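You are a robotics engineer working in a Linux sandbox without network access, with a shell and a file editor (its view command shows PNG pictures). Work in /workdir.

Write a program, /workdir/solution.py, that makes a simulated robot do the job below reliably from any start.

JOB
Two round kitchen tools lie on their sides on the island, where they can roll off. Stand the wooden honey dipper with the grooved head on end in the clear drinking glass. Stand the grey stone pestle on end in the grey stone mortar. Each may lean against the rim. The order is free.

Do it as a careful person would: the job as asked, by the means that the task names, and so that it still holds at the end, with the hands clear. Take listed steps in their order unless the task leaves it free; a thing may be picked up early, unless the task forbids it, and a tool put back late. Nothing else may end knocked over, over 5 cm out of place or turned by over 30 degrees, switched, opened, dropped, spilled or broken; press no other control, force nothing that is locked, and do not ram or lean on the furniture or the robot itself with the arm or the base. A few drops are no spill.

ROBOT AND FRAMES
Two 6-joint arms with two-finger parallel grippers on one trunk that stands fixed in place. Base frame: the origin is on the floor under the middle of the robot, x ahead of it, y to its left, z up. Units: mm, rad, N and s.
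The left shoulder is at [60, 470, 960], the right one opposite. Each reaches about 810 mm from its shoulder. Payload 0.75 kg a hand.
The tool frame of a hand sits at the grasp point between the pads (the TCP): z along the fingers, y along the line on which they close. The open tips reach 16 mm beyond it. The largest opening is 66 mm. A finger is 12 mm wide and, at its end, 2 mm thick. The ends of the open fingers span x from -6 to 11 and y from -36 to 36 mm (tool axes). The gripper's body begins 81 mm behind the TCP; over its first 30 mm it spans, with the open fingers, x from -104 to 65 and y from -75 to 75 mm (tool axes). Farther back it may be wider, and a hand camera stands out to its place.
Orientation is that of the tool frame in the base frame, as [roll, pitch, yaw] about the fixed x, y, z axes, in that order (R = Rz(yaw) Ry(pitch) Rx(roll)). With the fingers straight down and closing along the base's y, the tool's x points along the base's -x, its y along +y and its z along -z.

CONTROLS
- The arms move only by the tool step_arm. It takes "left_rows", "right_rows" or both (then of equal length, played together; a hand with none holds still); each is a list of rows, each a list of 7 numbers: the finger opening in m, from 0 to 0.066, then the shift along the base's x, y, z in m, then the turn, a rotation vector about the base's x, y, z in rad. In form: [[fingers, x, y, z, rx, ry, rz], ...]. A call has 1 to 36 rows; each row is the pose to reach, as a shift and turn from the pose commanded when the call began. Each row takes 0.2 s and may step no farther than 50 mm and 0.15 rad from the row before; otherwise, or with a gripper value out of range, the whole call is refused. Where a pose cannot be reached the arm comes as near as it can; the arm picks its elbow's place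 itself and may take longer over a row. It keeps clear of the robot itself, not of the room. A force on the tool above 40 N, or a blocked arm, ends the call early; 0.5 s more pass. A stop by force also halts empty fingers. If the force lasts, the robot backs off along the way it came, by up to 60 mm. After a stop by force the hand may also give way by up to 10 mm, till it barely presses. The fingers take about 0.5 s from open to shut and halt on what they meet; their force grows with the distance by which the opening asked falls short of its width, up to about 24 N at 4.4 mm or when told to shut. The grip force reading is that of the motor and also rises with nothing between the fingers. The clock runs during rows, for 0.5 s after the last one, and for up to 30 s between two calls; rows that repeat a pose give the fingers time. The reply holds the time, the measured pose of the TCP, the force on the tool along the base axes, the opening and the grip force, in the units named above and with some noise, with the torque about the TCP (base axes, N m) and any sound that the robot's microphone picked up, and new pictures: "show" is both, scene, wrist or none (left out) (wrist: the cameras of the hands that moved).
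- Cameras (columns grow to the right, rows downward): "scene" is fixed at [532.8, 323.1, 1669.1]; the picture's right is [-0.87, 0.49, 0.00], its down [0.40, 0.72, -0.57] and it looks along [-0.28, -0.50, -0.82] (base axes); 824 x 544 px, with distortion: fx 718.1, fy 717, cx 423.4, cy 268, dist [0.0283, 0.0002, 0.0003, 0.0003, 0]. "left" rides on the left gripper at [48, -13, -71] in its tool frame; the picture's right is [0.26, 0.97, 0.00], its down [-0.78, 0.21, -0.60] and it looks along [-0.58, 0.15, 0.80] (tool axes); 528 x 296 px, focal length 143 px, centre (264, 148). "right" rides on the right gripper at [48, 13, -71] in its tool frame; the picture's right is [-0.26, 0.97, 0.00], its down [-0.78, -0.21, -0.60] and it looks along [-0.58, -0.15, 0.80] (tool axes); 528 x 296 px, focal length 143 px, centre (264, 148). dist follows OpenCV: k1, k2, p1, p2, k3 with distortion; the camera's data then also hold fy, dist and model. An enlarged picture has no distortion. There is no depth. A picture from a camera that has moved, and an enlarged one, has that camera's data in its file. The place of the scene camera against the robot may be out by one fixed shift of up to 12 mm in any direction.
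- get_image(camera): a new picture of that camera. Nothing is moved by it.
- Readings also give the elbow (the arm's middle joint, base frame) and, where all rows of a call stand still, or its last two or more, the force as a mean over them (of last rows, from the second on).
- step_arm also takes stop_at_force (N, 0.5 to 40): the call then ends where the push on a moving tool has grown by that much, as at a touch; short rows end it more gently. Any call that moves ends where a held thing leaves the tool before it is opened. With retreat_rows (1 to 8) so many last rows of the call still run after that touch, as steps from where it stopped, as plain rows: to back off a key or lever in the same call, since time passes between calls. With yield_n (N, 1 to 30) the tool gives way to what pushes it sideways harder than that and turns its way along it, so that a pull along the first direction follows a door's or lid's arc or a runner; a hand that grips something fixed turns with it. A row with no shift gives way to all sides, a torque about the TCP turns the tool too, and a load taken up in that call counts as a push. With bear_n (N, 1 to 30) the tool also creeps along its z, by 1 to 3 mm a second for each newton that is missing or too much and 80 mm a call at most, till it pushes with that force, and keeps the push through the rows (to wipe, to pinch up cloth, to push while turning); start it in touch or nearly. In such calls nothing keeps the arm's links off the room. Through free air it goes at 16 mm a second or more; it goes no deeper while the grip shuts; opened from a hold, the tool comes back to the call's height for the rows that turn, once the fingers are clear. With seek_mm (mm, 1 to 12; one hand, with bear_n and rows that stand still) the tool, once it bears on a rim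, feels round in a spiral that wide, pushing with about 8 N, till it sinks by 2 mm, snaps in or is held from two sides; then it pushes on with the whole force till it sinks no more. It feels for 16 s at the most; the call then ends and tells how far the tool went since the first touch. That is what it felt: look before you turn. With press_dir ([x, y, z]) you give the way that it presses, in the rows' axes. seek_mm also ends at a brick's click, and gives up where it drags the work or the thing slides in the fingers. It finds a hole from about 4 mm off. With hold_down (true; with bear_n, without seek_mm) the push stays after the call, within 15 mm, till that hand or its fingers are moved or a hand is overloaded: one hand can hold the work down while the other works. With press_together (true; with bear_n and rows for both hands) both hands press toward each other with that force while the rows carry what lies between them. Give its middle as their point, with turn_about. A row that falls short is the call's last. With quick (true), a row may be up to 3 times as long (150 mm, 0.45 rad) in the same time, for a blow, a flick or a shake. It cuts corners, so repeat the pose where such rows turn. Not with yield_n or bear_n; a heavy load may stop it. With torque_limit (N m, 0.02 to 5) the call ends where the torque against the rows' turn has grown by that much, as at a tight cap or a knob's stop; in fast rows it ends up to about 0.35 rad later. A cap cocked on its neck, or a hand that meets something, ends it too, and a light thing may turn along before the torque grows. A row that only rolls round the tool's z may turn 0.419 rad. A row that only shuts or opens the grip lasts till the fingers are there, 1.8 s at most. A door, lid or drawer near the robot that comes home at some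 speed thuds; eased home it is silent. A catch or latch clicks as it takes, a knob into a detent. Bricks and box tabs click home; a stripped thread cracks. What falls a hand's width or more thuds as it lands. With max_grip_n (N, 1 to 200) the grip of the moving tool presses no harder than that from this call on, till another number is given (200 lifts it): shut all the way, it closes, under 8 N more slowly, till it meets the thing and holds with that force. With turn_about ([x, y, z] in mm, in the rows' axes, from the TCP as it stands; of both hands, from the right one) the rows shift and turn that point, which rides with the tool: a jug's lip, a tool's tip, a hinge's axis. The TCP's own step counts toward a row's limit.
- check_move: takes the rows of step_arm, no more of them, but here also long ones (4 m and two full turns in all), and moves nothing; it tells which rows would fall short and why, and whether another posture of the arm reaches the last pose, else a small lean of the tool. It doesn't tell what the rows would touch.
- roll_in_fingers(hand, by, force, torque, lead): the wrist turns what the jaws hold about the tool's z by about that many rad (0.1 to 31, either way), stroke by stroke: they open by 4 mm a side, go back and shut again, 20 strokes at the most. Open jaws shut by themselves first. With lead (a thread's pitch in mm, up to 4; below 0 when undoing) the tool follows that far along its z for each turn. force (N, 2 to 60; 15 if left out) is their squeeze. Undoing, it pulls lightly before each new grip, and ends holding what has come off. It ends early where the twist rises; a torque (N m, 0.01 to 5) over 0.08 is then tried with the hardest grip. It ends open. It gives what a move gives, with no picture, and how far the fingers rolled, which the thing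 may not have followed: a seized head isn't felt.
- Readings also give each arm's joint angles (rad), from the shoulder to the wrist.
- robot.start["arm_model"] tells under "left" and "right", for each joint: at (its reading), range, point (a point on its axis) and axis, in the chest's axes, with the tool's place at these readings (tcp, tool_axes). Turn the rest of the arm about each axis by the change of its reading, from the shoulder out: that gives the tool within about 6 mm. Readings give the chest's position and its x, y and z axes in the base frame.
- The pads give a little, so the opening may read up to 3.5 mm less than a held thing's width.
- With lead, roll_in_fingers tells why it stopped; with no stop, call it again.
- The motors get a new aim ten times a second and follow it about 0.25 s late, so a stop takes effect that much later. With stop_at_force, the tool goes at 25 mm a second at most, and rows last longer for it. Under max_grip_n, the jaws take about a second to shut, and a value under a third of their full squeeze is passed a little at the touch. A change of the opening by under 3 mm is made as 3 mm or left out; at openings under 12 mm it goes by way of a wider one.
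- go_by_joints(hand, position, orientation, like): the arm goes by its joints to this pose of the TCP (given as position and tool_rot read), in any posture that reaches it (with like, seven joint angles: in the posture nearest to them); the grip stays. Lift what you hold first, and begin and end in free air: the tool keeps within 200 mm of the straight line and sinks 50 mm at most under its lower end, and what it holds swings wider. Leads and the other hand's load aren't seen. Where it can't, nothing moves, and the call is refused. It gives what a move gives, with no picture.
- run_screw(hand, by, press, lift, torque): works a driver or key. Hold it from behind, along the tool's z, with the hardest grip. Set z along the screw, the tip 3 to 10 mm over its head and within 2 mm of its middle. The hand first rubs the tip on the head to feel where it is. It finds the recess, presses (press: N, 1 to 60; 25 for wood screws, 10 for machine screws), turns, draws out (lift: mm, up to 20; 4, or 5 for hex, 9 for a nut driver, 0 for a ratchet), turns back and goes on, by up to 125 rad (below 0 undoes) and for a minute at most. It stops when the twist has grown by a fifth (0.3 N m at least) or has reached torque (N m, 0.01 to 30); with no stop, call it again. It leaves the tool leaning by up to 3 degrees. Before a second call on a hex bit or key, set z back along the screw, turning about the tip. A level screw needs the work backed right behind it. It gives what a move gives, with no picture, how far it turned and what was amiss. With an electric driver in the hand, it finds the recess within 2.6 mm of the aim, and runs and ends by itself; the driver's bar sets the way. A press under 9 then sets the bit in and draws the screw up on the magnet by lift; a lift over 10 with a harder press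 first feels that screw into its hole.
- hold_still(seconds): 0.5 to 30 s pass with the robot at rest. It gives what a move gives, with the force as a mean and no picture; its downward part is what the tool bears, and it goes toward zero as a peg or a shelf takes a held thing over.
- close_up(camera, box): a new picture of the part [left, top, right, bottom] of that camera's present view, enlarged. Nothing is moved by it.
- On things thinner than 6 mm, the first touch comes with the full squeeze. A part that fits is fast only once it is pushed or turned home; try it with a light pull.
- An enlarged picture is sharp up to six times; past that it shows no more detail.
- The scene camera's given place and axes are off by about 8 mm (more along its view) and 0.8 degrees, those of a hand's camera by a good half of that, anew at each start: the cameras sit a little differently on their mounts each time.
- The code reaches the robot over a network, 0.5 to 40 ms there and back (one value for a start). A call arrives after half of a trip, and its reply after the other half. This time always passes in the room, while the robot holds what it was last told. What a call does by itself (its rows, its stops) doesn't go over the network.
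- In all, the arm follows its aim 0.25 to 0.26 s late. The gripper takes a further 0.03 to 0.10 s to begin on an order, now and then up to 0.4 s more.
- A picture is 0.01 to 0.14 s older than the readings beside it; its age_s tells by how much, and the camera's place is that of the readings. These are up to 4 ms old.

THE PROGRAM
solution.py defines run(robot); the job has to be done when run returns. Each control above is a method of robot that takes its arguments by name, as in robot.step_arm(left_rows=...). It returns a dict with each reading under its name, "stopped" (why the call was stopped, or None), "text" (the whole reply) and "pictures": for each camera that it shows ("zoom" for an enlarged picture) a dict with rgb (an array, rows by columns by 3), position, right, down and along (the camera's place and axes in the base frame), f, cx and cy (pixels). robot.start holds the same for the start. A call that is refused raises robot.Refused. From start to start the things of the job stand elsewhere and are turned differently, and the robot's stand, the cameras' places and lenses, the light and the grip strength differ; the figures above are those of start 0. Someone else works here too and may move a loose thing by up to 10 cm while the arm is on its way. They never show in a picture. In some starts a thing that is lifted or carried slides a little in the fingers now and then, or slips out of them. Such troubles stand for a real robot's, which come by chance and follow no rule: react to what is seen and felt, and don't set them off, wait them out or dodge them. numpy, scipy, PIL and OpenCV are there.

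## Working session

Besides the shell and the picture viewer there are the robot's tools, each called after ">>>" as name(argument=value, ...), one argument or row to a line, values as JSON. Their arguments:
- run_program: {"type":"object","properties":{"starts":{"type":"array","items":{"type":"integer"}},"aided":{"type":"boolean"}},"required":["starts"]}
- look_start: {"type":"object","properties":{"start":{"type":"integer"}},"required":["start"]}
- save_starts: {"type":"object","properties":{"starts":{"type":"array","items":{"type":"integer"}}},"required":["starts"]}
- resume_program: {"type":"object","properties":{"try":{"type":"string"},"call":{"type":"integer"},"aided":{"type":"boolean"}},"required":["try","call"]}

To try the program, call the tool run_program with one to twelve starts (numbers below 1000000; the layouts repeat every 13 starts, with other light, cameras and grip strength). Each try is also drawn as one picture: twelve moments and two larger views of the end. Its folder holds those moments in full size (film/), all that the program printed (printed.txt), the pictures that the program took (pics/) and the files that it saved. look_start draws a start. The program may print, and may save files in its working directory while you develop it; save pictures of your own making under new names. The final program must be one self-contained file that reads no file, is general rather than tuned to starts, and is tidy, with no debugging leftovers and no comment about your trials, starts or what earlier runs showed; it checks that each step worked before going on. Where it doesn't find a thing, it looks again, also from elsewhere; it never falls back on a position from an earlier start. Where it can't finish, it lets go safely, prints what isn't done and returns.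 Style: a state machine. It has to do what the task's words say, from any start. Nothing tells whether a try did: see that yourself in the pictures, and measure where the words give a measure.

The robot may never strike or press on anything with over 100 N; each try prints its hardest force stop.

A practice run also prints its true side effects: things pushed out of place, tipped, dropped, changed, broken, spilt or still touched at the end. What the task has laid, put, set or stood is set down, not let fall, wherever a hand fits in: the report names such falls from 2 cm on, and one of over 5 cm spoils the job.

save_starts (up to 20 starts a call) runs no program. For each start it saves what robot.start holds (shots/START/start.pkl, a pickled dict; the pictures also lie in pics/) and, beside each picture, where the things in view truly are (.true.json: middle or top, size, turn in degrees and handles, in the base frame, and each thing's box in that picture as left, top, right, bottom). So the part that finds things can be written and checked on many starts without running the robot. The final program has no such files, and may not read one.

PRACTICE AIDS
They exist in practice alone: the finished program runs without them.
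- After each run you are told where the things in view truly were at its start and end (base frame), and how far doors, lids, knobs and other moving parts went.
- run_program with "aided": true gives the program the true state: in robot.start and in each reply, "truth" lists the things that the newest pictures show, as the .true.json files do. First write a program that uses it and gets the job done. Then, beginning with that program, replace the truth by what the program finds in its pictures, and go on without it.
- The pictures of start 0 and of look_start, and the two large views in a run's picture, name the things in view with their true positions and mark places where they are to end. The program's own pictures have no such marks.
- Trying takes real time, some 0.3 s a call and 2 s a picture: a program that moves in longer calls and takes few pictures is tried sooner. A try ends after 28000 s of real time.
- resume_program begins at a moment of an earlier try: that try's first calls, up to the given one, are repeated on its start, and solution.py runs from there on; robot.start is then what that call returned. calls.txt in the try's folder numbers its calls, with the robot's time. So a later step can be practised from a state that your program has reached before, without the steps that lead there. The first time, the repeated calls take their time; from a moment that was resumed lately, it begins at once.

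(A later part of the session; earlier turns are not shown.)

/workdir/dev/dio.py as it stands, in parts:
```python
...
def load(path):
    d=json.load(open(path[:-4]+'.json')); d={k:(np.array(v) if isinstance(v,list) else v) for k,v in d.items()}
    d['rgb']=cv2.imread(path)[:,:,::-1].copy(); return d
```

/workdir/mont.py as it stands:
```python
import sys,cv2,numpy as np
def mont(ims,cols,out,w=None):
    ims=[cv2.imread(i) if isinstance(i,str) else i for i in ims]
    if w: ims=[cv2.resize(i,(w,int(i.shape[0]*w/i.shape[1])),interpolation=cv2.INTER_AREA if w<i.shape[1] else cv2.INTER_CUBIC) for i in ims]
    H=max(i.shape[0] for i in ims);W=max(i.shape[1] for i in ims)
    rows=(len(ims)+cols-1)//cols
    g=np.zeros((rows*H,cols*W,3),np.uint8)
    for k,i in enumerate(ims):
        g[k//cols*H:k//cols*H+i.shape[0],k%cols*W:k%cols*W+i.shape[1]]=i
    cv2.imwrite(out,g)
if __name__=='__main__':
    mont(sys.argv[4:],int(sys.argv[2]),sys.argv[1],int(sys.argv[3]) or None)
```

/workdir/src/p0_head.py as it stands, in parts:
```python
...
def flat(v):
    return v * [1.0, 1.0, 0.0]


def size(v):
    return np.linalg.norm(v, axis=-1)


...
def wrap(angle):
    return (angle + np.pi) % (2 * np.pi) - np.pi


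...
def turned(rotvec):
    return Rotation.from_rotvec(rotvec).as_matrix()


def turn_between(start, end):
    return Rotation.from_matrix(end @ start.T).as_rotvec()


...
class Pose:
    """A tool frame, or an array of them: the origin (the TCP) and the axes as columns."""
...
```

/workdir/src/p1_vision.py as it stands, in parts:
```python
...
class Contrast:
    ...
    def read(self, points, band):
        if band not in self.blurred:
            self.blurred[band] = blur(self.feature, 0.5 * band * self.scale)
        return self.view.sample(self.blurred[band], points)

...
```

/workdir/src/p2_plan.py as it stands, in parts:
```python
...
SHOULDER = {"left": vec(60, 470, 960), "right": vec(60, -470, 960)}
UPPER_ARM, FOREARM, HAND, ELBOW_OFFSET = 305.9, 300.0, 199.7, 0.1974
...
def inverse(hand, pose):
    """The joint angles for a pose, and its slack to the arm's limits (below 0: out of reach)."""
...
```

```bash
cd /workdir; head -120 runs/008_start2/trace.txt | cut -c1-190
```

```text
STATE survey None  bias [0.0, 0.0, 0.0]
    1 t 4.4 l 19 rows [66.0, -2.0, 381.0, 61.0] -> [284.3, 450.9, 1175.3] F [10.0, -2.4, 8.8] op 65.9 
    2 t 7.7 r 14 rows [66.0, -21.0, -263.0, 58.0] -> [285.9, -449.6, 1171.7] F [11.8, 2.7, 8.3] op 65.9 
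    3 get_image {'camera': 'scene'}
    4 close_up {'camera': 'scene', 'box': [336, 326, 554, 544]}
  fit 0 fit_pot mortar [509.0, -124.0, 990.0] sup 0.81 err [-1.0, -9.0]
    5 close_up {'camera': 'scene', 'box': [470, 232, 660, 421]}
  fit 1 fit_pot glass [445.0, 78.0, 992.0] sup 0.95 err [-3.0, -13.0]
    6 close_up {'camera': 'scene', 'box': [194, 333, 383, 523]}
  fit 2 fit_lying pestle [355.0, -246.0, 917.0] yaw -59 lean 93  sup 0.95 err [-2.0, -3.0, -2.0]
  fit 3 fit_lying pestle [354.0, -241.0, 917.0] yaw 112 lean 93  sup 0.59 err [-3.0, 2.0, -2.0]
    7 close_up {'camera': 'scene', 'box': [410, 237, 577, 404]}
  fit 4 fit_lying honey dipper [349.0, 54.0, 908.0] yaw -81 lean 94  sup 0.95 err [-2.0, -10.0, -4.0]
  fit 5 fit_lying honey dipper [349.0, 59.0, 908.0] yaw 92 lean 94  sup 0.49 err [-2.0, -5.0, -4.0]
STATE choose None  bias [0.0, 0.0, 0.0]
STATE approach pestle Grip(hand='right', side=1, s=108.0, tilt=0.34, gap=66.0, roll=np.float64(0.0), skew=np.float64(0.0), draw=np.float64(0.0)) bias [0.0, 0.0, 0.0]
    8 t 22.1 r 30 rows [66.0, 51.0, 235.0, -151.0] -> [329.4, -217.7, 1024.4] F [-2.3, -2.8, 3.6] op 65.9 
    9 get_image {'camera': 'right'}
  fit 6 fit_lying pestle [356.0, -233.0, 917.0] yaw -60 lean 93  sup 0.95 err [-1.0, 10.0, -2.0]
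STATE aim pestle  bias [1.0, 13.0, 0.0]
    10 t 24.1 r 6 rows [66.0, 9.0, 16.0, -74.0] -> [339.3, -200.6, 952.6] F [1.1, 1.5, 6.6] op 65.9 
    11 get_image {'camera': 'right'}
  fit 7 fit_lying pestle [355.0, -238.0, 917.0] yaw -60 lean 93  sup 0.94 err [-2.0, 5.0, -2.0]
STATE grasp pestle  bias [-0.0, 8.0, 0.0]
    12 t 25.4 r 2 rows [66.0, -2.0, -6.0, -15.0] -> [336.3, -205.7, 935.1] F [1.6, 3.0, 4.6] op 65.9 
    13 t 26.1 r 1 rows [66.0, 1.0, -1.0, 3.0] -> [336.4, -206.3, 934.6] F [-1.4, -2.6, 0.1] op 65.9 
    14 t 26.8 r 1 rows [66.0, 0.0, -0.0, 3.0] -> [335.8, -207.8, 935.1] F [-3.6, -3.5, -2.8] op 65.9 
    15 t 28.5 r 14 rows [66.0, 1.0, 1.0, -27.0] -> [336.4, -206.4, 933.9] F [-0.2, 1.3, 0.4] op 65.9  the row's line, as far along as the tool got stop_at_force
    16 t 29.5 r 14 rows [66.0, 0.0, -0.0, -26.0] -> [336.0, -207.0, 933.1] F [-2.1, -3.1, -2.7] op 65.9  the row's line, as far along as the tool got stop_at_force
  !! Setback('something is in the way')
STATE recover pestle  bias [-0.0, 8.0, 0.0]
STATE survey pestle  bias [-0.0, 8.0, 0.0]
    17 t 31.4 r 7 rows [66.0, 0.0, 0.0, 92.0] -> [337.6, -206.3, 1014.2] F [2.4, 0.6, -7.6] op 65.9 
    18 t 38.0 r 30 rows [66.0, -58.0, -244.0, 156.0] -> [286.0, -450.4, 1181.8] F [8.0, 1.6, 2.2] op 65.9 
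    19 get_image {'camera': 'scene'}
    20 close_up {'camera': 'scene', 'box': [335, 326, 552, 544]}
  fit 8 fit_pot mortar [509.0, -116.0, 990.0] sup 0.79 err [-1.0, -1.0]
    21 close_up {'camera': 'scene', 'box': [336, 326, 554, 544]}
  fit 9 fit_pot mortar [509.0, -116.0, 990.0] sup 0.81 err [-1.0, -1.0]
    22 close_up {'camera': 'scene', 'box': [470, 231, 659, 421]}
  fit 10 fit_pot glass [445.0, 86.0, 992.0] sup 0.95 err [-3.0, -5.0]
    23 close_up {'camera': 'scene', 'box': [194, 334, 383, 523]}
  fit 11 fit_lying pestle [355.0, -238.0, 917.0] yaw -59 lean 93  sup 0.95 err [-2.0, 5.0, -2.0]
  fit 12 fit_lying pestle [353.0, -233.0, 917.0] yaw 112 lean 93  sup 0.59 err [-4.0, 10.0, -2.0]
    24 close_up {'camera': 'scene', 'box': [410, 237, 577, 404]}
  fit 13 fit_lying honey dipper [349.0, 62.0, 908.0] yaw -81 lean 94  sup 0.95 err [-2.0, -2.0, -4.0]
  fit 14 fit_lying honey dipper [349.0, 67.0, 908.0] yaw 92 lean 94  sup 0.49 err [-2.0, 3.0, -4.0]
STATE choose pestle  bias [-0.0, 8.0, 0.0]
STATE approach pestle Grip(hand='right', side=1, s=108.0, tilt=0.34, gap=66.0, roll=np.float64(0.0), skew=np.float64(0.0), draw=np.float64(0.0)) bias [-0.0, 8.0, 0.0]
    25 t 52.3 r 30 rows [66.0, 51.0, 244.0, -161.0] -> [330.1, -208.0, 1026.1] F [-1.4, -2.4, 3.0] op 65.9 
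    26 get_image {'camera': 'right'}
  fit 15 fit_lying pestle [356.0, -233.0, 917.0] yaw -60 lean 93  sup 0.95 err [-1.0, 10.0, -2.0]
STATE aim pestle  bias [1.0, 13.0, 0.0]
    27 t 54.3 r 6 rows [66.0, 8.0, 7.0, -75.0] -> [339.4, -200.2, 952.7] F [0.8, 1.3, 6.0] op 65.9 
    28 get_image {'camera': 'right'}
  fit 16 fit_lying pestle [354.0, -236.0, 917.0] yaw -60 lean 93  sup 0.94 err [-3.0, 7.0, -2.0]
STATE grasp pestle  bias [-1.0, 9.0, 0.0]
    29 t 55.6 r 2 rows [66.0, -3.0, -5.0, -15.0] -> [335.9, -205.7, 936.4] F [2.3, 2.1, 4.8] op 65.9 
    30 t 59.1 r 15 rows [66.0, 0.0, 0.0, -29.0] -> [335.4, -206.5, 915.3] F [-1.5, -2.1, 0.0] op 65.9  the row's line, as far along as the tool got stop_at_force
    31 t 60.2 r 2 rows [34.0, 0.0, 0.0, 0.0] -> [334.5, -207.2, 915.2] F [-3.1, -3.9, -2.0] op 34.0 
    32 t 61.7 r 3 rows [34.0, 0.0, 0.0, -4.0] -> [334.9, -206.5, 915.0] F [-2.3, -3.3, -2.7] op 33.8  the row's line, as far along as the tool got stop_at_force
    33 t 63.2 r 4 rows [0.0, 0.0, 0.0, 0.0] -> [334.7, -206.5, 914.9] F [2.5, 4.2, 0.4] op 26.0 
STATE carry pestle  bias [-1.0, 9.0, 0.0]
    34 t 65.5 r 9 rows [0.0, 0.0, 0.0, 105.0] -> [334.8, -204.9, 1004.2] F [1.3, 0.5, -12.2] op 26.0 
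    35 get_image {'camera': 'right'}
  fit 17 fit_held pestle [350.0, -231.0, 983.0] yaw -63 lean 47 s 111 z0 -1 tilt 63 sup 0.93 err [-4.0, 8.0, -6.0]
    36 t 73.6 r 36 rows [0.0, 129.0, 79.0, 151.0] -> [464.6, -124.9, 1165.4] F [-11.9, -18.8, -14.8] op 26.0 
    37 t 75.3 r 6 rows [0.0, 16.0, 15.0, -18.0] -> [480.5, -110.6, 1147.0] F [-10.5, -14.6, -9.3] op 26.0 
STATE line_up pestle  bias [-1.0, 9.0, 0.0]
    38 get_image {'camera': 'right'}
  fit 18 fit_held pestle [488.0, -114.0, 1111.0] yaw -14 lean 24 s 111 z0 -2 tilt 65 sup 0.94 err [0.0, 7.0, 2.0]
    39 t 76.4 r 1 rows [0.0, -0.0, 0.0, -9.0] -> [484.5, -101.4, 1115.5] F [16.3, 26.1, 4.8] op 26.0 
    40 t 77.3 r 2 rows [0.0, -4.0, -9.0, 22.0] -> [481.3, -110.0, 1139.8] F [14.4, 23.9, 6.2] op 26.0 
    41 close_up {'camera': 'scene', 'box': [309, 271, 581, 544]}
  fit 19 fit_pot mortar [508.0, -115.0, 990.0] sup 0.74 err [-2.0, 0.0]
  fit 20 fit_hanging pestle [491.0, -118.0, 1104.0] yaw -14 lean 22  sup 0.94 err [1.0, 0.0, 3.0]
STATE lower pestle  bias [-1.0, 9.0, 0.0]
    42 t 79.4 r 2 rows [0.0, -1.0, 7.0, -24.0] -> [479.1, -106.6, 1123.2] F [9.4, 12.4, 1.4] op 26.0 
    43 t 80.1 r 1 rows [0.0, 1.0, 4.0, -7.0] -> [478.3, -105.1, 1121.6] F [8.1, 10.6, 4.9] op 26.0 
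    44 t 80.9 r 1 rows [0.0, 2.0, 2.0, -6.0] -> [478.4, -104.1, 1117.1] F [-0.7, -1.9, -2.9] op 26.0 
    45 t 81.9 r 14 rows [0.0, 2.0, 1.0, -65.0] -> [478.1, -103.9, 1113.0] F [-9.0, -14.8, -11.2] op 26.0  the row's line, as far along as the tool got stop_at_force
    46 t 83.0 r 13 rows [0.0, 2.0, 1.0, -61.0] -> [477.6, -104.4, 1108.5] F [-1.2, -2.3, -3.6] op 26.0  the row's line, as far along as the tool got stop_at_force
    47 t 83.7 r 12 rows [0.0, 2.0, 2.0, -57.0] -> [477.9, -104.2, 1104.4] F [4.8, 7.4, 3.0] op 26.0  the row's line, as far along as the tool got stop_at_force
    48 t 84.8 r 11 rows [0.0, 2.0, 1.0, -53.0] -> [478.4, -103.6, 1099.8] F [5.0, 7.0, 3.6] op 26.0  the row's line, as far along as the tool got stop_at_force
    49 t 87.3 r 10 rows [0.0, 2.0, 1.0, -48.0] -> [479.4, -104.8, 1055.8] F [2.7, 4.1, 2.6] op 26.0  stop_at_force
    50 get_image {'camera': 'right'}
  fit 21 fit_held pestle [488.0, -107.0, 1020.0] yaw -8 lean 27 s 110 z0 -2 tilt 68 sup 0.9 err [-2.0, 6.0, 1.0]
    51 t 89.2 r 5 rows [0.0, -19.0, 4.0, -8.0] -> [461.9, -98.2, 1035.7] F [7.9, 12.6, -1.1] op 26.0 
    52 t 90.8 r 7 rows [0.0, -2.0, -2.0, -12.0] -> [460.8, -100.0, 1030.8] F [-4.3, -9.1, -4.9] op 26.0  the row's line, as far along as the tool got stop_at_force
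STATE release pestle  bias [-1.0, 9.0, 0.0]
    53 t 92.1 r 3 rows [31.0, 0.0, 0.0, 0.0] -> [460.1, -99.5, 1030.3] F [-6.7, -9.7, -4.7] op 31.2 
    54 t 93.2 r 2 rows [44.0, 0.0, 0.0, 0.0] -> [460.2, -99.5, 1030.6] F [-3.8, -5.4, -1.0] op 44.1 
    55 t 95.3 r 8 rows [44.0, -48.0, 6.0, 58.0] -> [416.0, -90.3, 1072.9] F [2.7, 2.3, -8.7] op 44.1 
    56 t 96.2 r 2 rows [44.0, 0.0, 0.0, 27.0] -> [415.4, -89.8, 1102.0] F [2.8, 1.1, -7.4] op 44.1 
STATE survey pestle  bias [-1.0, 9.0, 0.0]
    57 t 101.0 r 21 rows [66.0, -135.0, -360.0, 68.0] -> [281.9, -454.4, 1193.6] F [6.9, 1.7, 7.4] op 65.9 
    58 get_image {'camera': 'scene'}
    59 close_up {'camera': 'scene', 'box': [335, 326, 552, 544]}
  fit 22 fit_pot mortar [509.0, -115.0, 990.0] sup 0.77 err [-1.0, 0.0]
    60 close_up {'camera': 'scene', 'box': [335, 325, 553, 544]}
  fit 23 fit_pot mortar [508.0, -115.0, 990.0] sup 0.75 err [-2.0, 0.0]
    61 close_up {'camera': 'scene', 'box': [0, 326, 211, 538]}
  fit 24 fit_pot mortar [286.0, -448.0, 990.0] sup 0.02 err [-224.0, -333.0]
    62 close_up {'camera': 'scene', 'box': [570, 88, 724, 242]}
  fit 25 fit_pot mortar [276.0, 359.0, 990.0] sup 0.17 err [-234.0, 474.0]
    63 close_up {'camera': 'scene', 'box': [470, 231, 659, 421]}
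  fit 26 fit_pot glass [445.0, 88.0, 992.0] sup 0.95 err [-3.0, -3.0]
    64 close_up {'camera': 'scene', 'box': [335, 326, 552, 544]}
  fit 27 fit_standing pestle [468.0, -106.0, 995.0] yaw -17 lean 23  sup 0.95 err [-3.0, 2.0, 1.0]
    65 close_up {'camera': 'scene', 'box': [410, 236, 576, 403]}
  fit 28 fit_lying honey dipper [348.0, 64.0, 908.0] yaw -81 lean 94  sup 0.95 err [-3.0, -0.0, -4.0]
  fit 29 fit_lying honey dipper [348.0, 69.0, 908.0] yaw 92 lean 94  sup 0.49 err [-3.0, 5.0, -4.0]
STATE choose pestle  bias [-1.0, 9.0, 0.0]
STATE approach honey dipper Grip(hand='left', side=1, s=122.0, tilt=0.34, gap=48.0, roll=np.float64(0.0), skew=np.float64(0.0), draw=np.float64(0.0)) bias [-1.0, 9.0, 0.0]
    66 t 111.4 l 25 rows [48.0, 55.0, -329.0, -155.0] -> [336.7, 125.3, 1022.4] F [1.0, 0.0, 6.3] op 48.1 
    67 get_image {'camera': 'left'}
  fit 30 fit_lying honey dipper [353.0, 64.0, 908.0] yaw -76 lean 94  sup 0.94 err [2.0, 0.0, -4.0]
STATE aim honey dipper  bias [-0.0, 9.0, 0.0]
    68 t 113.2 l 5 rows [48.0, 2.0, -4.0, -72.0] -> [339.1, 121.5, 951.2] F [1.7, -2.2, 6.5] op 48.1 
    69 get_image {'camera': 'left'}
```

View /workdir/runs/008_start2/film.png

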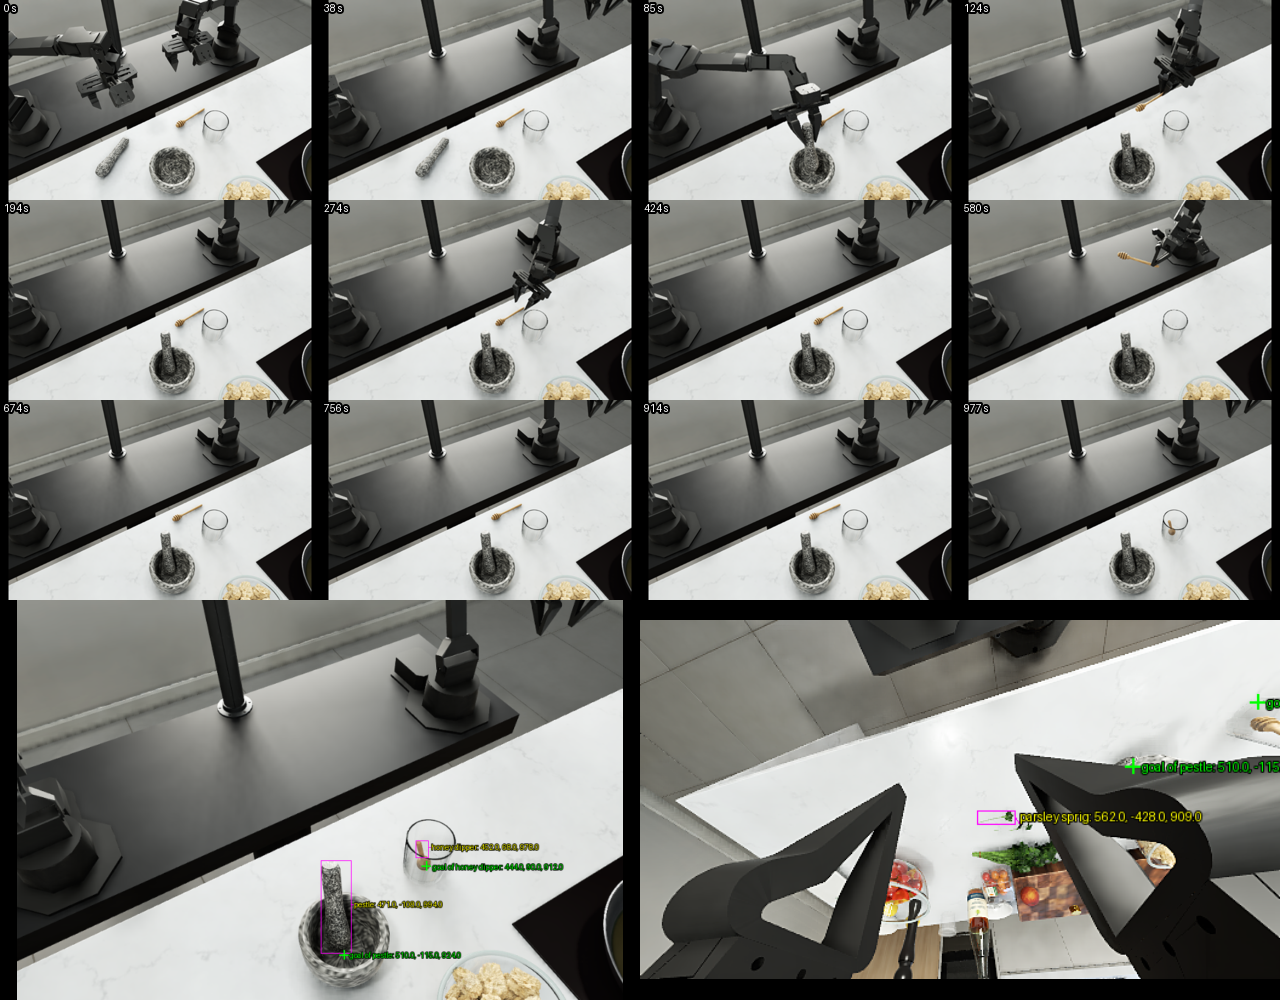

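```bash
cd /workdir; sed -n 121,165p runs/008_start2/trace.txt | cut -c1-150 | sed "s/the row's line, as far along as the tool got/STOP/"; grep -n -A22 'STATE line_up' runs/008_start2/trace.txt | sed -n '/line_up honey/,$p' | sed -n 48,72p | cut -c1-150; python - <<'E'
import pickle
l=pickle.load(open('runs/008_start2/log.pkl','rb'))
print(set(r.get('stopped') for n,k,r in l))
for i in (37,38,39,40,41,42,43,44): print(l[i][2].get('right_joint angles'))
E
```

```text
  fit 31 fit_lying honey dipper [354.0, 64.0, 908.0] yaw -76 lean 94  sup 0.92 err [3.0, 0.0, -4.0]
STATE grasp honey dipper  bias [1.0, 9.0, 0.0]
    70 t 114.3 l 1 rows [48.0, 1.0, 0.0, -13.0] -> [339.4, 120.9, 938.4] F [1.5, -3.0, 6.1] op 48.1 
    71 t 117.5 l 16 rows [48.0, 0.0, 1.0, -31.0] -> [337.4, 121.5, 915.9] F [-5.9, 4.5, -2.7] op 48.1  STOP st
    72 t 118.6 l 2 rows [16.0, 0.0, 0.0, 0.0] -> [336.4, 122.1, 916.3] F [-7.4, 9.8, -3.6] op 16.0 
    73 t 120.0 l 3 rows [16.0, 0.0, 0.0, -4.0] -> [337.5, 120.7, 915.7] F [-2.2, 2.0, -1.9] op 16.0  STOP stop
    74 t 121.5 l 4 rows [0.0, 0.0, 0.0, 0.0] -> [337.1, 121.0, 915.7] F [-0.7, 0.1, -0.6] op 7.4 
STATE carry honey dipper  bias [1.0, 9.0, 0.0]
    75 t 123.8 l 9 rows [0.0, 0.0, 0.0, 105.0] -> [337.7, 119.0, 1009.5] F [0.0, -0.9, -8.7] op 7.4 
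    76 get_image {'camera': 'left'}
  fit 32 fit_held honey dipper [351.0, 60.0, 1000.0] yaw -76 lean 90 s 128 z0 10 tilt 18 sup 0.9 err [4.0, -1.0, -4.0]
    77 t 131.8 l 36 rows [0.0, 89.0, -44.0, 139.0] -> [426.0, 74.9, 1160.3] F [-14.3, 10.3, -9.0] op 7.4 
    78 t 135.4 l 15 rows [0.0, 31.0, -10.0, 13.0] -> [458.1, 65.4, 1172.9] F [-11.7, 8.6, -7.0] op 7.4 
STATE line_up honey dipper  bias [1.0, 9.0, 0.0]
    79 get_image {'camera': 'left'}
  fit 33 fit_held honey dipper [447.0, 82.0, 1122.0] yaw 122 lean 35 s 120 z0 12 tilt 5 sup 0.87 err [-8.0, 1.0, 5.0]
    80 t 139.9 l 18 rows [0.0, 7.0, 17.0, -18.0] -> [467.9, 83.4, 1161.4] F [0.5, -2.7, 5.7] op 7.4 
    81 get_image {'camera': 'left'}
  fit 34 fit_held honey dipper [457.0, 86.0, 1110.0] yaw 165 lean 26 s 118 z0 12 tilt -3 sup 0.82 err [-15.0, -5.0, 9.0]
    82 t 145.9 l 26 rows [0.0, 3.0, 6.0, -10.0] -> [468.1, 86.8, 1152.0] F [1.9, -1.8, 6.5] op 7.4 
    83 get_image {'camera': 'left'}
  fit 35 fit_held honey dipper [456.0, 85.0, 1099.0] yaw 162 lean 18 s 121 z0 8 tilt -5 sup 0.81 err [-17.0, 12.0, 3.0]
    84 t 147.0 l 1 rows [0.0, 3.0, 3.0, -0.0] -> [470.7, 89.1, 1149.1] F [-2.5, 2.4, 1.7] op 7.4 
    85 t 147.8 l 1 rows [0.0, -0.0, 1.0, 2.0] -> [472.2, 90.9, 1149.4] F [0.0, -1.8, 3.7] op 7.4 
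    86 t 148.5 l 1 rows [0.0, -2.0, -1.0, 2.0] -> [471.3, 90.6, 1149.0] F [-3.6, 1.7, -0.8] op 7.4 
    87 close_up {'camera': 'scene', 'box': [454, 182, 690, 418]}
  fit 36 fit_pot glass [442.0, 87.0, 992.0] sup 0.93 err [-2.0, -3.0]
  fit 37 fit_hanging honey dipper [476.0, 69.0, 1095.0] yaw -108 lean 8  sup 0.95 err [0.0, -8.0, 2.0]
    88 get_image {'camera': 'left'}
  fit 38 fit_held honey dipper [460.0, 86.0, 1094.0] yaw 172 lean 16 s 123 z0 8 tilt -0 sup 0.83 err [-16.0, 9.0, 1.0]
    89 t 150.8 l 3 rows [0.0, -32.0, 25.0, 3.0] -> [444.2, 111.3, 1143.0] F [13.0, -10.1, 1.0] op 7.4 
    90 t 151.5 l 1 rows [0.0, -5.0, 4.0, 9.0] -> [438.3, 115.3, 1151.5] F [12.2, -9.9, 1.9] op 7.4 
    91 close_up {'camera': 'scene', 'box': [454, 182, 690, 418]}
  fit 39 fit_pot glass [442.0, 87.0, 992.0] sup 0.94 err [-2.0, -3.0]
  fit 40 fit_hanging honey dipper [444.0, 92.0, 1096.0] yaw -108 lean 8  sup 0.95 err [1.0, -9.0, 0.0]
STATE lower honey dipper  bias [1.0, 9.0, 0.0]
    92 t 153.2 l 2 rows [0.0, -0.0, 1.0, -22.0] -> [434.6, 119.7, 1137.1] F [6.6, -6.1, 3.6] op 7.4 
    93 t 153.9 l 1 rows [0.0, 4.0, -3.0, -8.0] -> [435.4, 119.6, 1135.9] F [-5.3, 5.2, 0.6] op 7.4 
    94 t 154.7 l 1 rows [0.0, 3.0, -3.0, -6.0] -> [437.4, 117.5, 1126.7] F [-10.8, 8.4, -2.9] op 7.4 
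    95 t 155.9 l 16 rows [0.0, 1.0, -1.0, -76.0] -> [439.0, 116.7, 1119.8] F [-4.9, 4.0, -4.9] op 7.4  STOP st
    96 t 157.2 l 14 rows [0.0, -1.0, 0.0, -69.0] -> [437.9, 115.4, 1117.7] F [-5.7, 4.0, -6.6] op 7.4  STOP st
    97 t 158.5 l 14 rows [0.0, 0.0, 1.0, -67.0] -> [439.0, 116.2, 1117.9] F [-4.3, 2.6, -3.2] op 7.4  STOP sto
    98 t 159.8 l 14 rows [0.0, -1.0, 1.0, -67.0] -> [438.8, 116.4, 1115.1] F [-5.0, 4.8, -4.5] op 7.4  STOP st
    99 t 161.1 l 13 rows [0.0, -1.0, 0.0, -65.0] -> [440.0, 116.7, 1111.3] F [-4.5, 4.3, -5.7] op 7.4  STOP st
    100 t 162.5 l 13 rows [0.0, -2.0, 0.0, -61.0] -> [438.5, 115.7, 1108.4] F [-4.7, 4.1, -5.5] op 7.4  STOP s
--
280:STATE line_up honey dipper  bias [1.0, 8.0, 0.0]
281-    170 get_image {'camera': 'left'}
282-  fit 66 fit_held honey dipper [441.0, 81.0, 1118.0] yaw 123 lean 26 s 126 z0 5 tilt 10 sup 0.8 err [-11.0, 5.0, 1.0]
283-    171 t 296.0 l 1 rows [0.0, 0.0, 1.0, -14.0] -> [461.5, 61.6, 1143.5] F [17.1, -13.0, 7.0] op 7.4 
284-    172 t 296.9 l 2 rows [0.0, -8.0, 3.0, 16.0] -> [453.9, 63.5, 1159.4] F [15.3, -12.0, 7.1] op 7.4 
285-    173 close_up {'camera': 'scene', 'box': [452, 180, 687, 416]}
286-  fit 67 fit_pot glass [442.0, 86.0, 992.0] sup 0.91 err [-2.0, -4.0]
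287-  fit 68 fit_hanging honey dipper [457.0, 65.0, 1102.0] yaw 100 lean 17  sup 0.87 err [2.0, -9.0, -1.0]
288-    174 get_image {'camera': 'left'}
289-  fit 69 fit_held honey dipper [441.0, 84.0, 1108.0] yaw 122 lean 30 s 124 z0 5 tilt 2 sup 0.86 err [-14.0, 10.0, 5.0]
290-    175 t 305.9 l 36 rows [0.0, -47.0, 33.0, -6.0] -> [401.0, 101.2, 1175.4] F [1.6, -1.2, 6.0] op 7.4 
291-    176 get_image {'camera': 'left'}
292-  fit 70 fit_held honey dipper [434.0, 93.0, 1128.0] yaw -12 lean 30 s 126 z0 6 tilt 13 sup 0.89 err [-9.0, -9.0, -3.0]
293-    177 t 314.1 l 36 rows [0.0, 31.0, -15.0, -37.0] -> [429.5, 85.6, 1132.2] F [-7.7, 4.5, -2.7] op 7.4 
294-    178 t 316.2 l 8 rows [0.0, 18.0, -26.0, 20.0] -> [447.1, 58.2, 1150.6] F [-14.7, 9.1, -6.5] op 7.4 
295-    179 get_image {'camera': 'left'}
296-  fit 71 fit_held honey dipper [440.0, 78.0, 1097.0] yaw 108 lean 26 s 125 z0 5 tilt 5 sup 0.83 err [-11.0, 12.0, 3.0]
297-    180 t 320.4 l 17 rows [0.0, -14.0, 64.0, 3.0] -> [436.3, 120.8, 1156.6] F [4.1, -3.4, 4.2] op 7.4 
298-  !! Setback("the honey dipper doesn't come to hang over the glass")
299-STATE recover honey dipper  bias [1.0, 8.0, 0.0]
300-STATE lay_down honey dipper  bias [1.0, 8.0, 0.0]
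301-    181 t 328.2 l 36 rows [0.0, -137.0, -53.0, -99.0] -> [296.7, 71.4, 1058.4] F [-11.9, 9.0, -4.5] op 7.4 
302-    182 t 335.5 l 34 rows [0.0, 36.0, 54.0, -43.0] -> [331.3, 126.5, 1016.0] F [-9.9, 12.5, -6.1] op 7.4 
--
{"stopped in row 6 (left hand): the force on the tool changed by as much as was asked; the commanded pose now lies on the row's line, as far along as the tool got", "stopped in row 13 (left hand): the force on the tool changed by as much as was asked; the commanded pose now lies on the row's line, as far along as the tool got", "stopped in row 6 (right hand): the force on the tool changed by as much as was asked; the commanded pose now lies on the row's line, as far along as the tool got", "stopped in row 5 (left hand): the force on the tool changed by as much as was asked; the commanded pose now lies on the row's line, as far along as the tool got", "stopped in row 15 (left hand): the force on the tool changed by as much as was asked; the commanded pose now lies on the row's line, as far along as the tool got", "stopped in row 5 (right hand): the force on the tool changed by as much as was asked; the commanded pose now lies on the row's line, as far along as the tool got", None, "stopped in row 14 (left hand): the force on the tool changed by as much as was asked; the commanded pose now lies on the row's line, as far along as the tool got", "stopped in row 3 (right hand): the force on the tool changed by as much as was asked; the commanded pose now lies on the row's line, as far along as the tool got", "stopped in row 9 (left hand): the force on the tool changed by as much as was asked; the commanded pose now lies on the row's line, as far along as the tool got", "stopped in row 4 (left hand): the force on the tool changed by as much as was asked; the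 commanded pose now lies on the row's line, as far along as the tool got", "stopped in row 18 (left hand): the force on the tool changed by as much as was asked; the commanded pose now lies on the row's line, as far along as the tool got", "stopped in row 8 (left hand): the force on the tool changed by as much as was asked; the commanded pose now lies on the row's line, as far along as the tool got", "stopped in row 1 (right hand): the force on the tool changed by as much as was asked; the commanded pose now lies on the row's line, as far along as the tool got", "stopped in row 3 (left hand): the force on the tool changed by as much as was asked; the commanded pose now lies on the row's line, as far along as the tool got", "stopped in row 15 (right hand): the force on the tool changed by as much as was asked; the commanded pose now lies on the row's line, as far along as the tool got", "stopped in row 7 (left hand): the force on the tool changed by as much as was asked; the commanded pose now lies on the row's line, as far along as the tool got", "stopped in row 17 (left hand): the force on the tool changed by as much as was asked; the commanded pose now lies on the row's line, as far along as the tool got", "stopped in row 2 (left hand): the force on the tool changed by as much as was asked; the commanded pose now lies on the row's line, as far along as the tool got"}
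None
[0.953, 0.452, 0.0, 0.965, -0.747, 1.347, 1.07]
[0.946, 0.389, 0.0, 0.995, -0.742, 1.321, 1.07]
None
[0.953, 0.387, 0.0, 1.049, -0.749, 1.292, 1.126]
[0.958, 0.387, 0.0, 1.058, -0.759, 1.288, 1.129]
[0.958, 0.387, 0.0, 1.072, -0.761, 1.274, 1.134]
[0.958, 0.387, 0.0, 1.086, -0.761, 1.269, 1.147]
```

```bash
cd /workdir; cat > t11.py <<'E'
import sys,glob,pickle
exec(''.join(open(f).read() for f in sorted(glob.glob('src/p[012]*.py'))))
run=sys.argv[1]; a,b=int(sys.argv[2]),int(sys.argv[3])
l=pickle.load(open(f'runs/{run}/log.pkl','rb')); d=pickle.load(open(f'shots/{run.split("start")[1]}/start.pkl','rb'))
def pose_of(r,h): return Pose(np.array(r[h+'_position']),Rotation.from_euler('xyz',r[h+'_tool_rot']).as_matrix())
C={h:pose_of(d,h) for h in SHOULDER}
np.set_printoptions(suppress=True,linewidth=200)
for i,(n,k,r) in enumerate(l):
    if n!='step_arm': continue
    h='left' if 'left_rows' in k else 'right'; rows=np.array(k[h+'_rows']); w=rows[-1]; M=pose_of(r,h)
    if r['stopped']:
        t=np.clip((M.at-C[h].at)@w[1:4]/1000/(w[1:4]@w[1:4]),0,1); w=w*t
    C[h]=Pose(C[h].at+w[1:4]*1000,turned(w[4:])@C[h].rot)
    if a<=i+1<=b: print(i+1,h[0],len(rows),'S' if r['stopped'] else ' ','row',(w[1:4]*1000).round(),np.degrees(w[4:]).round(1),'meas-cmd',(M.at-C[h].at).round(),np.degrees(turn_between(C[h].rot,M.rot)).round(1),'dq',np.degrees(inverse(h,M)[0]-inverse(h,C[h])[0]).round(1),'F',np.round(r[h+'_force']))
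E
python t11.py 008_start2 1 60
```

```text
1 l 19   row [ -2. 381.  61.] [-0.7 -0.4  0. ] meas-cmd [4. 1. 5.] [-0.7  0.5  0.2] dq [ 1.   1.4 -2.2 -0.8  1.3  0.5] F [10. -2.  9.]
2 r 14   row [ -21. -263.   58.] [ 0.2 -0.3 -0.1] meas-cmd [6. 0. 2.] [ 0.5  0.5 -0. ] dq [-0.5  1.5 -1.5  0.6  0.5 -0.3] F [12.  3.  8.]
8 r 30   row [  51.  235. -151.] [-20.3  10.8 119.6] meas-cmd [-2. -3.  5.] [ 0.1  1.1 -0.7] dq [-0.5 -0.2 -0.9  0.9  1.7 -0.5] F [-2. -3.  4.]
10 r 6   row [  9.  16. -74.] [-0.8 -1.  -0.7] meas-cmd [-0. -1.  7.] [ 0.2  1.5 -0.3] dq [-0.7 -0.3 -1.3  1.4  1.9 -1.6] F [1. 2. 7.]
12 r 2   row [ -2.  -6. -15.] [-0.1 -0.4 -0.2] meas-cmd [-1. -0.  5.] [ 0.2  1.6 -0. ] dq [-0.6 -0.1 -1.   1.5  1.5 -1.7] F [2. 3. 5.]
13 r 1   row [ 1. -1.  3.] [ 0.  -0.1 -0.2] meas-cmd [-1. -0.  1.] [ 0.1  1.5 -0.1] dq [-0.4  0.2 -0.8  1.3  1.1 -1.2] F [-1. -3.  0.]
14 r 1   row [ 0. -0.  3.] [0.1 0.1 0.1] meas-cmd [-2. -1. -1.] [-0.5  1.6 -0.4] dq [-0.3  0.5 -0.6  1.1  1.2 -0.8] F [-4. -4. -3.]
15 r 14 S row [ 0.  0. -2.] [ 0.1 -0.   0. ] meas-cmd [-2.  0. -0.] [-0.1  1.5 -0.3] dq [-0.3  0.4 -0.7  1.3  1.1 -0.9] F [-0.  1.  0.]
16 r 14 S row [ 0. -0. -1.] [0. 0. 0.] meas-cmd [-2. -0. -0.] [-0.1  1.5 -0.3] dq [-0.3  0.3 -0.6  1.3  1.1 -0.9] F [-2. -3. -3.]
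17 r 7   row [ 0.  0. 92.] [0. 0. 0.] meas-cmd [ -1.   0. -11.] [-1.8  2.4 -0.4] dq [-0.3  2.1 -0.8  0.9  1.4 -0.5] F [ 2.  1. -8.]
18 r 30   row [ -58. -244.  156.] [  20.5  -14.2 -118.4] meas-cmd [ 5. -0.  1.] [0.2 0.3 0.4] dq [-0.4  1.2 -1.2  0.3  0.3 -0.7] F [8. 2. 2.]
25 r 30   row [  51.  244. -161.] [-18.8  14.5 119.2] meas-cmd [-1. -1.  6.] [ 0.2  1.2 -0.5] dq [-0.5 -0.  -1.3  1.   1.8 -0.7] F [-1. -2.  3.]
27 r 6   row [  8.   7. -75.] [-0.7 -1.  -0.3] meas-cmd [-0. -0.  8.] [ 0.3  1.6 -0. ] dq [-0.7 -0.3 -1.6  1.6  2.  -1.9] F [1. 1. 6.]
29 r 2   row [ -3.  -5. -15.] [-0.1 -0.4 -0.1] meas-cmd [-0. -1.  7.] [ 0.3  1.3 -0.5] dq [-0.6 -0.3 -1.2  1.4  1.8 -1.3] F [2. 2. 5.]
30 r 15 S row [  0.   0. -14.] [0.1 0.1 0.2] meas-cmd [-1. -2. -0.] [-0.1  1.2 -0.1] dq [-0.5  0.1 -0.2  1.   0.6 -1. ] F [-2. -2.  0.]
31 r 2   row [0. 0. 0.] [0. 0. 0.] meas-cmd [-2. -2. -0.] [-0.3  1.5 -0.2] dq [-0.5  0.1 -0.3  1.1  1.  -1.1] F [-3. -4. -2.]
32 r 3 S row [ 0.  0. -0.] [ 0. -0. -0.] meas-cmd [-1. -2.  0.] [ 0.2  1.7 -0.2] dq [-0.7  0.  -0.3  1.5  0.7 -1.5] F [-2. -3. -3.]
33 r 4   row [0. 0. 0.] [0. 0. 0.] meas-cmd [-2. -2. -0.] [ 0.1  1.8 -0.1] dq [-0.7  0.1 -0.3  1.6  0.8 -1.6] F [2. 4. 0.]
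34 r 9   row [  0.   0. 105.] [0. 0. 0.] meas-cmd [ -2.  -0. -16.] [-1.6  3.1 -0.3] dq [-0.5  2.3 -0.1  1.4  0.8 -0.7] F [  1.   0. -12.]
36 r 36   row [129.  79. 151.] [  63.7  -46.9 -100.3] meas-cmd [-1.  1. -6.] [-0.8  0.7  0.8] dq [ 0.  -0.3  1.3  0.4 -0.5 -0.6] F [-12. -19. -15.]
37 r 6   row [ 16.  15. -18.] [ 6.2 -2.2 -7. ] meas-cmd [-1. -0. -7.] [-0.7  0.3  0.7] dq [ 0.1 -0.8  2.5 -0.  -1.1  0.2] F [-10. -15.  -9.]
39 r 1   row [-0.  0. -9.] [ 2.3 -0.5  2.5] meas-cmd [  3.   8. -29.] [-3.   1.5  0.4] dq [ 0.4  2.9  0.4 -0.5 -0.  -0.1] F [16. 26.  5.]
40 r 2   row [-4. -9. 22.] [ 2.2 -1.3  0.3] meas-cmd [  4.   9. -27.] [-2.7  1.2  0.7] dq [ 0.3  2.4  1.  -0.5 -0.7 -0. ] F [14. 24.  6.]
42 r 2   row [ -1.   7. -24.] [-0.3  0.3 -0.3] meas-cmd [  3.   5. -19.] [-1.8  1.1  0.3] dq [ 0.   1.9  0.3 -0.  -0.2 -0.2] F [ 9. 12.  1.]
43 r 1   row [ 1.  4. -7.] [-0.9  0.1  0.4] meas-cmd [  2.   3. -13.] [-1.4  0.8  0.3] dq [ 0.   1.1  0.5 -0.1 -0.2 -0.2] F [ 8. 11.  5.]
44 r 1   row [ 2.  2. -6.] [-0.4  0.3  0. ] meas-cmd [ -0.   1. -12.] [-1.1  0.4  0.5] dq [ 0.1  0.2  1.8 -0.3 -0.9  0.3] F [-1. -2. -3.]
45 r 14 S row [  0.   0. -16.] [-0.1  0.1 -0.1] meas-cmd [-1.  1.  0.] [-0.9  0.6  0.4] dq [ 0.1  0.5 -1.   0.5  0.9 -1.4] F [ -9. -15. -11.]
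46 r 13 S row [ 0.  0. -4.] [-0.  0. -0.] meas-cmd [-1.  0. -0.] [-1.   0.8  0.2] dq [ 0.1  0.5 -1.2  0.6  1.3 -1.5] F [-1. -2. -4.]
47 r 12 S row [ 0.  0. -4.] [-0. -0.  0.] meas-cmd [-1.  1. -0.] [-1.   0.7  0.1] dq [ 0.1  0.6 -1.2  0.4  1.4 -1.3] F [5. 7. 3.]
48 r 11 S row [ 0.  0. -5.] [-0.  0.  0.] meas-cmd [-1.  1. -0.] [-0.9  0.7  0.2] dq [ 0.1  0.6 -1.2  0.5  1.2 -1.4] F [5. 7. 4.]
49 r 10   row [  2.   1. -48.] [-0.3  0.   0.1] meas-cmd [-2. -1.  4.] [-0.9  0.2  0.1] dq [ 0.2 -0.1 -0.7  0.2  1.2 -1.3] F [3. 4. 3.]
51 r 5   row [-19.   4.  -8.] [-0.   0.5  0.1] meas-cmd [ 0.  1. -8.] [-1.7  0.7  0.3] dq [ 0.1  1.2 -0.5  0.1  0.8 -1. ] F [ 8. 13. -1.]
52 r 7 S row [ -2.  -2. -12.] [ 0.8 -0.5 -0.1] meas-cmd [ 1.  2. -1.] [-2.8  0.6  0.6] dq [ 0.2  1.3 -2.   0.3  2.1 -3. ] F [-4. -9. -5.]
53 r 3   row [0. 0. 0.] [0. 0. 0.] meas-cmd [-0.  2. -1.] [-2.9  1.   0.9] dq [ 0.2  1.3 -2.1  0.8  2.2 -3.6] F [ -7. -10.  -5.]
54 r 2   row [0. 0. 0.] [0. 0. 0.] meas-cmd [-0.  2. -1.] [-2.9  1.   0.9] dq [ 0.2  1.3 -2.2  0.8  2.2 -3.7] F [-4. -5. -1.]
55 r 8   row [-48.   6.  58.] [0. 0. 0.] meas-cmd [  4.   5. -17.] [-4.5  1.5  0.8] dq [-0.   3.4 -2.3  0.2  1.8 -3.3] F [ 3.  2. -9.]
56 r 2   row [ 0.  0. 27.] [0. 0. 0.] meas-cmd [  4.   6. -15.] [-4.5  1.4  0.7] dq [ 0.1  3.3 -2.5  0.   2.2 -3.3] F [ 3.  1. -7.]
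57 r 21   row [-135. -360.   68.] [ 5.5 48.1  3.9] meas-cmd [5. 2. 9.] [-0.9 -0.   1.5] dq [ 1.2  1.7 -3.2 -1.   1.5 -0.6] F [7. 2. 7.]
```

```bash
cd /workdir
cat > t12.py <<'E'
import sys,glob,pickle
exec(''.join(open(f).read() for f in sorted(glob.glob('src/p[012]*.py'))))
def pose_of(r,h): return Pose(np.array(r[h+'_position']),Rotation.from_euler('xyz',r[h+'_tool_rot']).as_matrix())
np.set_printoptions(suppress=True,linewidth=200)
D=[]
for run in sorted(glob.glob('runs/00[458]*')):
    l=pickle.load(open(f'{run}/log.pkl','rb')); d=pickle.load(open(f'shots/{run.split("start")[1]}/start.pkl','rb'))
    C={h:pose_of(d,h) for h in SHOULDER}; E={h:[[[],[]] for j in range(6)] for h in SHOULDER}
    for i,(n,k,r) in enumerate(l[:130]):
        if n!='step_arm': continue
        h='left' if 'left_rows' in k else 'right'; rows=np.array(k[h+'_rows']); w=rows[-1]; M=pose_of(r,h)
        path=np.array([inverse(h,Pose(C[h].at+w[1:4]*1000,turned(w[4:])@C[h].rot))[0] for w in np.vstack([np.zeros(7),rows])])
        if r['stopped']:
            t=np.clip((M.at-C[h].at)@w[1:4]/1000/(w[1:4]@w[1:4]+1e-12),0,1); w=w*t
        C[h]=Pose(C[h].at+w[1:4]*1000,turned(w[4:])@C[h].rot)
        if r['stopped']: continue
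        e=np.degrees(wrap(inverse(h,M)[0]-inverse(h,C[h])[0])); 
        for j in range(6):
            p=np.degrees(path[:,j]); dirn=np.sign(p[-1]-p[-2]); m=len(p)-1
            while m>0 and (p[m]-p[m-1])*dirn>0: m-=1
            if abs(p[-1]-p[m])>5:
                E[h][j][int(dirn>0)].append(e[j]); D.append((j,dirn,e[j],size(flat(M.at-SHOULDER[h])),size(flat(M.at-M.rot[:,2]*HAND-SHOULDER[h]))))
    for h in SHOULDER: print(run[5:],h[0],' | '.join('%5.1f %5.1f'%tuple(np.median(x) if x else np.nan for x in E[h][j]) for j in range(6)))
D=np.array(D)
for j in range(6):
    for d in(-1,1):
        x=D[(D[:,0]==j)&(D[:,1]==d)]; print(j,d,len(x),np.percentile(x[:,2],[10,50,90]).round(1),'fit vs wrist radius 200/500',np.polyval(np.polyfit(x[:,4],x[:,2],1),[200,500]).round(1))
E
python t12.py; python mont.py pics/m.png 3 528 runs/008_start2/fit0{17,18,21,32,33,34,35,37,40}_*.jpg
```

```text
004_start2 l   0.0   0.9 |   1.5   0.2 |  -2.1  -2.2 |   1.3  -2.0 |   1.3   2.1 |  -2.0  -1.2
004_start2 r  -0.3  -0.7 |   1.6  -0.2 |  -2.0  -1.3 |   1.2   1.8 |   1.8   1.5 |  -0.6  -2.1
005_start0 l   nan   1.1 |   1.9   nan |   nan  -2.9 |   nan   nan |   nan   nan |   nan   0.8
005_start0 r  -0.9   0.4 |   1.2  -0.6 |  -0.9  -0.5 |   0.5   0.5 |   1.6   1.3 |  -0.9   0.3
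005_start1 l   0.0   0.6 |   1.4  -0.3 |  -0.3  -0.8 |   1.0  -0.9 |   1.5   0.2 |  -0.7   0.8
005_start1 r  -1.2  -0.0 |   1.2  -0.7 |   0.9  -1.0 |   0.0  -2.6 |   1.0   1.5 |   1.8  -0.1
005_start2 l   0.1   0.8 |   1.8   0.0 |  -1.5  -1.8 |   1.9  -0.4 |   1.4   2.5 |  -1.0   0.8
005_start2 r  -0.0  -0.7 |   1.8  -0.2 |   0.1  -1.2 |   1.2   0.7 |   1.1   0.3 |  -0.5  -0.9
005_start4 l  -0.3  -2.0 |   0.4  -3.1 |  -0.2   3.4 |   1.4   1.3 |   1.5   0.7 |  24.3  -0.8
005_start4 r  -0.0  -0.6 |   1.5  -0.2 |   0.3  -1.0 |   0.9   0.4 |   0.8   1.0 |  -0.0  -0.9
005_start5 l  -0.1   1.1 |   1.5  -0.3 |  -1.4  -1.7 |  -5.6  -5.8 |   2.5   1.8 |   8.7   0.6
005_start5 r  -0.7   0.4 |   1.6  -0.5 |  -0.2  -1.1 |   4.8   0.4 |   1.6   1.1 |  -0.9  -3.0
005_start6 l   0.6   0.9 |   1.9  -0.4 |  -1.2  -1.8 |   3.9   1.9 |   0.7   1.6 |  -1.2  -3.0
005_start6 r  -0.5   0.5 |   0.5  -0.3 |  -0.1  -1.2 |  -0.3  -2.4 |   1.5   0.6 |   1.4   1.8
008_start2 l   0.2   0.7 |   1.4  -0.4 |  -1.0  -1.8 |   1.3   0.4 |   1.4   0.6 |  -0.1   0.4
008_start2 r  -0.4  -0.5 |   1.9  -0.3 |  -0.4  -1.4 |   0.9  -0.4 |   1.7   1.1 |  -0.6  -0.7
0 -1 32 [-0.9 -0.3  0.3] fit vs wrist radius 200/500 [-0.6  0.3]
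0 1 33 [-0.7  0.6  1.2] fit vs wrist radius 200/500 [ 1.  -0.8]
1 -1 66 [0.8 1.4 2.4] fit vs wrist radius 200/500 [1.3 1.6]
1 1 39 [-0.8 -0.4  0.2] fit vs wrist radius 200/500 [-0.5 -0.4]
2 -1 55 [-2.5 -0.7  1. ] fit vs wrist radius 200/500 [-2.4  0.4]
2 1 84 [-2.7 -1.3  0.2] fit vs wrist radius 200/500 [-2.6  0.3]
3 -1 38 [-2.8  1.2  6.2] fit vs wrist radius 200/500 [-4.3  3.2]
3 1 38 [-3.3  0.3  3.5] fit vs wrist radius 200/500 [-2. -0.]
4 -1 91 [0.2 1.5 2.6] fit vs wrist radius 200/500 [2.  1.1]
4 1 69 [-0.2  1.2  2.5] fit vs wrist radius 200/500 [1.3 0.7]
5 -1 61 [-2.8 -0.5  3.6] fit vs wrist radius 200/500 [-1.1  3.4]
5 1 56 [-4.6  0.1  1.7] fit vs wrist radius 200/500 [ 1.5 -1.5]
```

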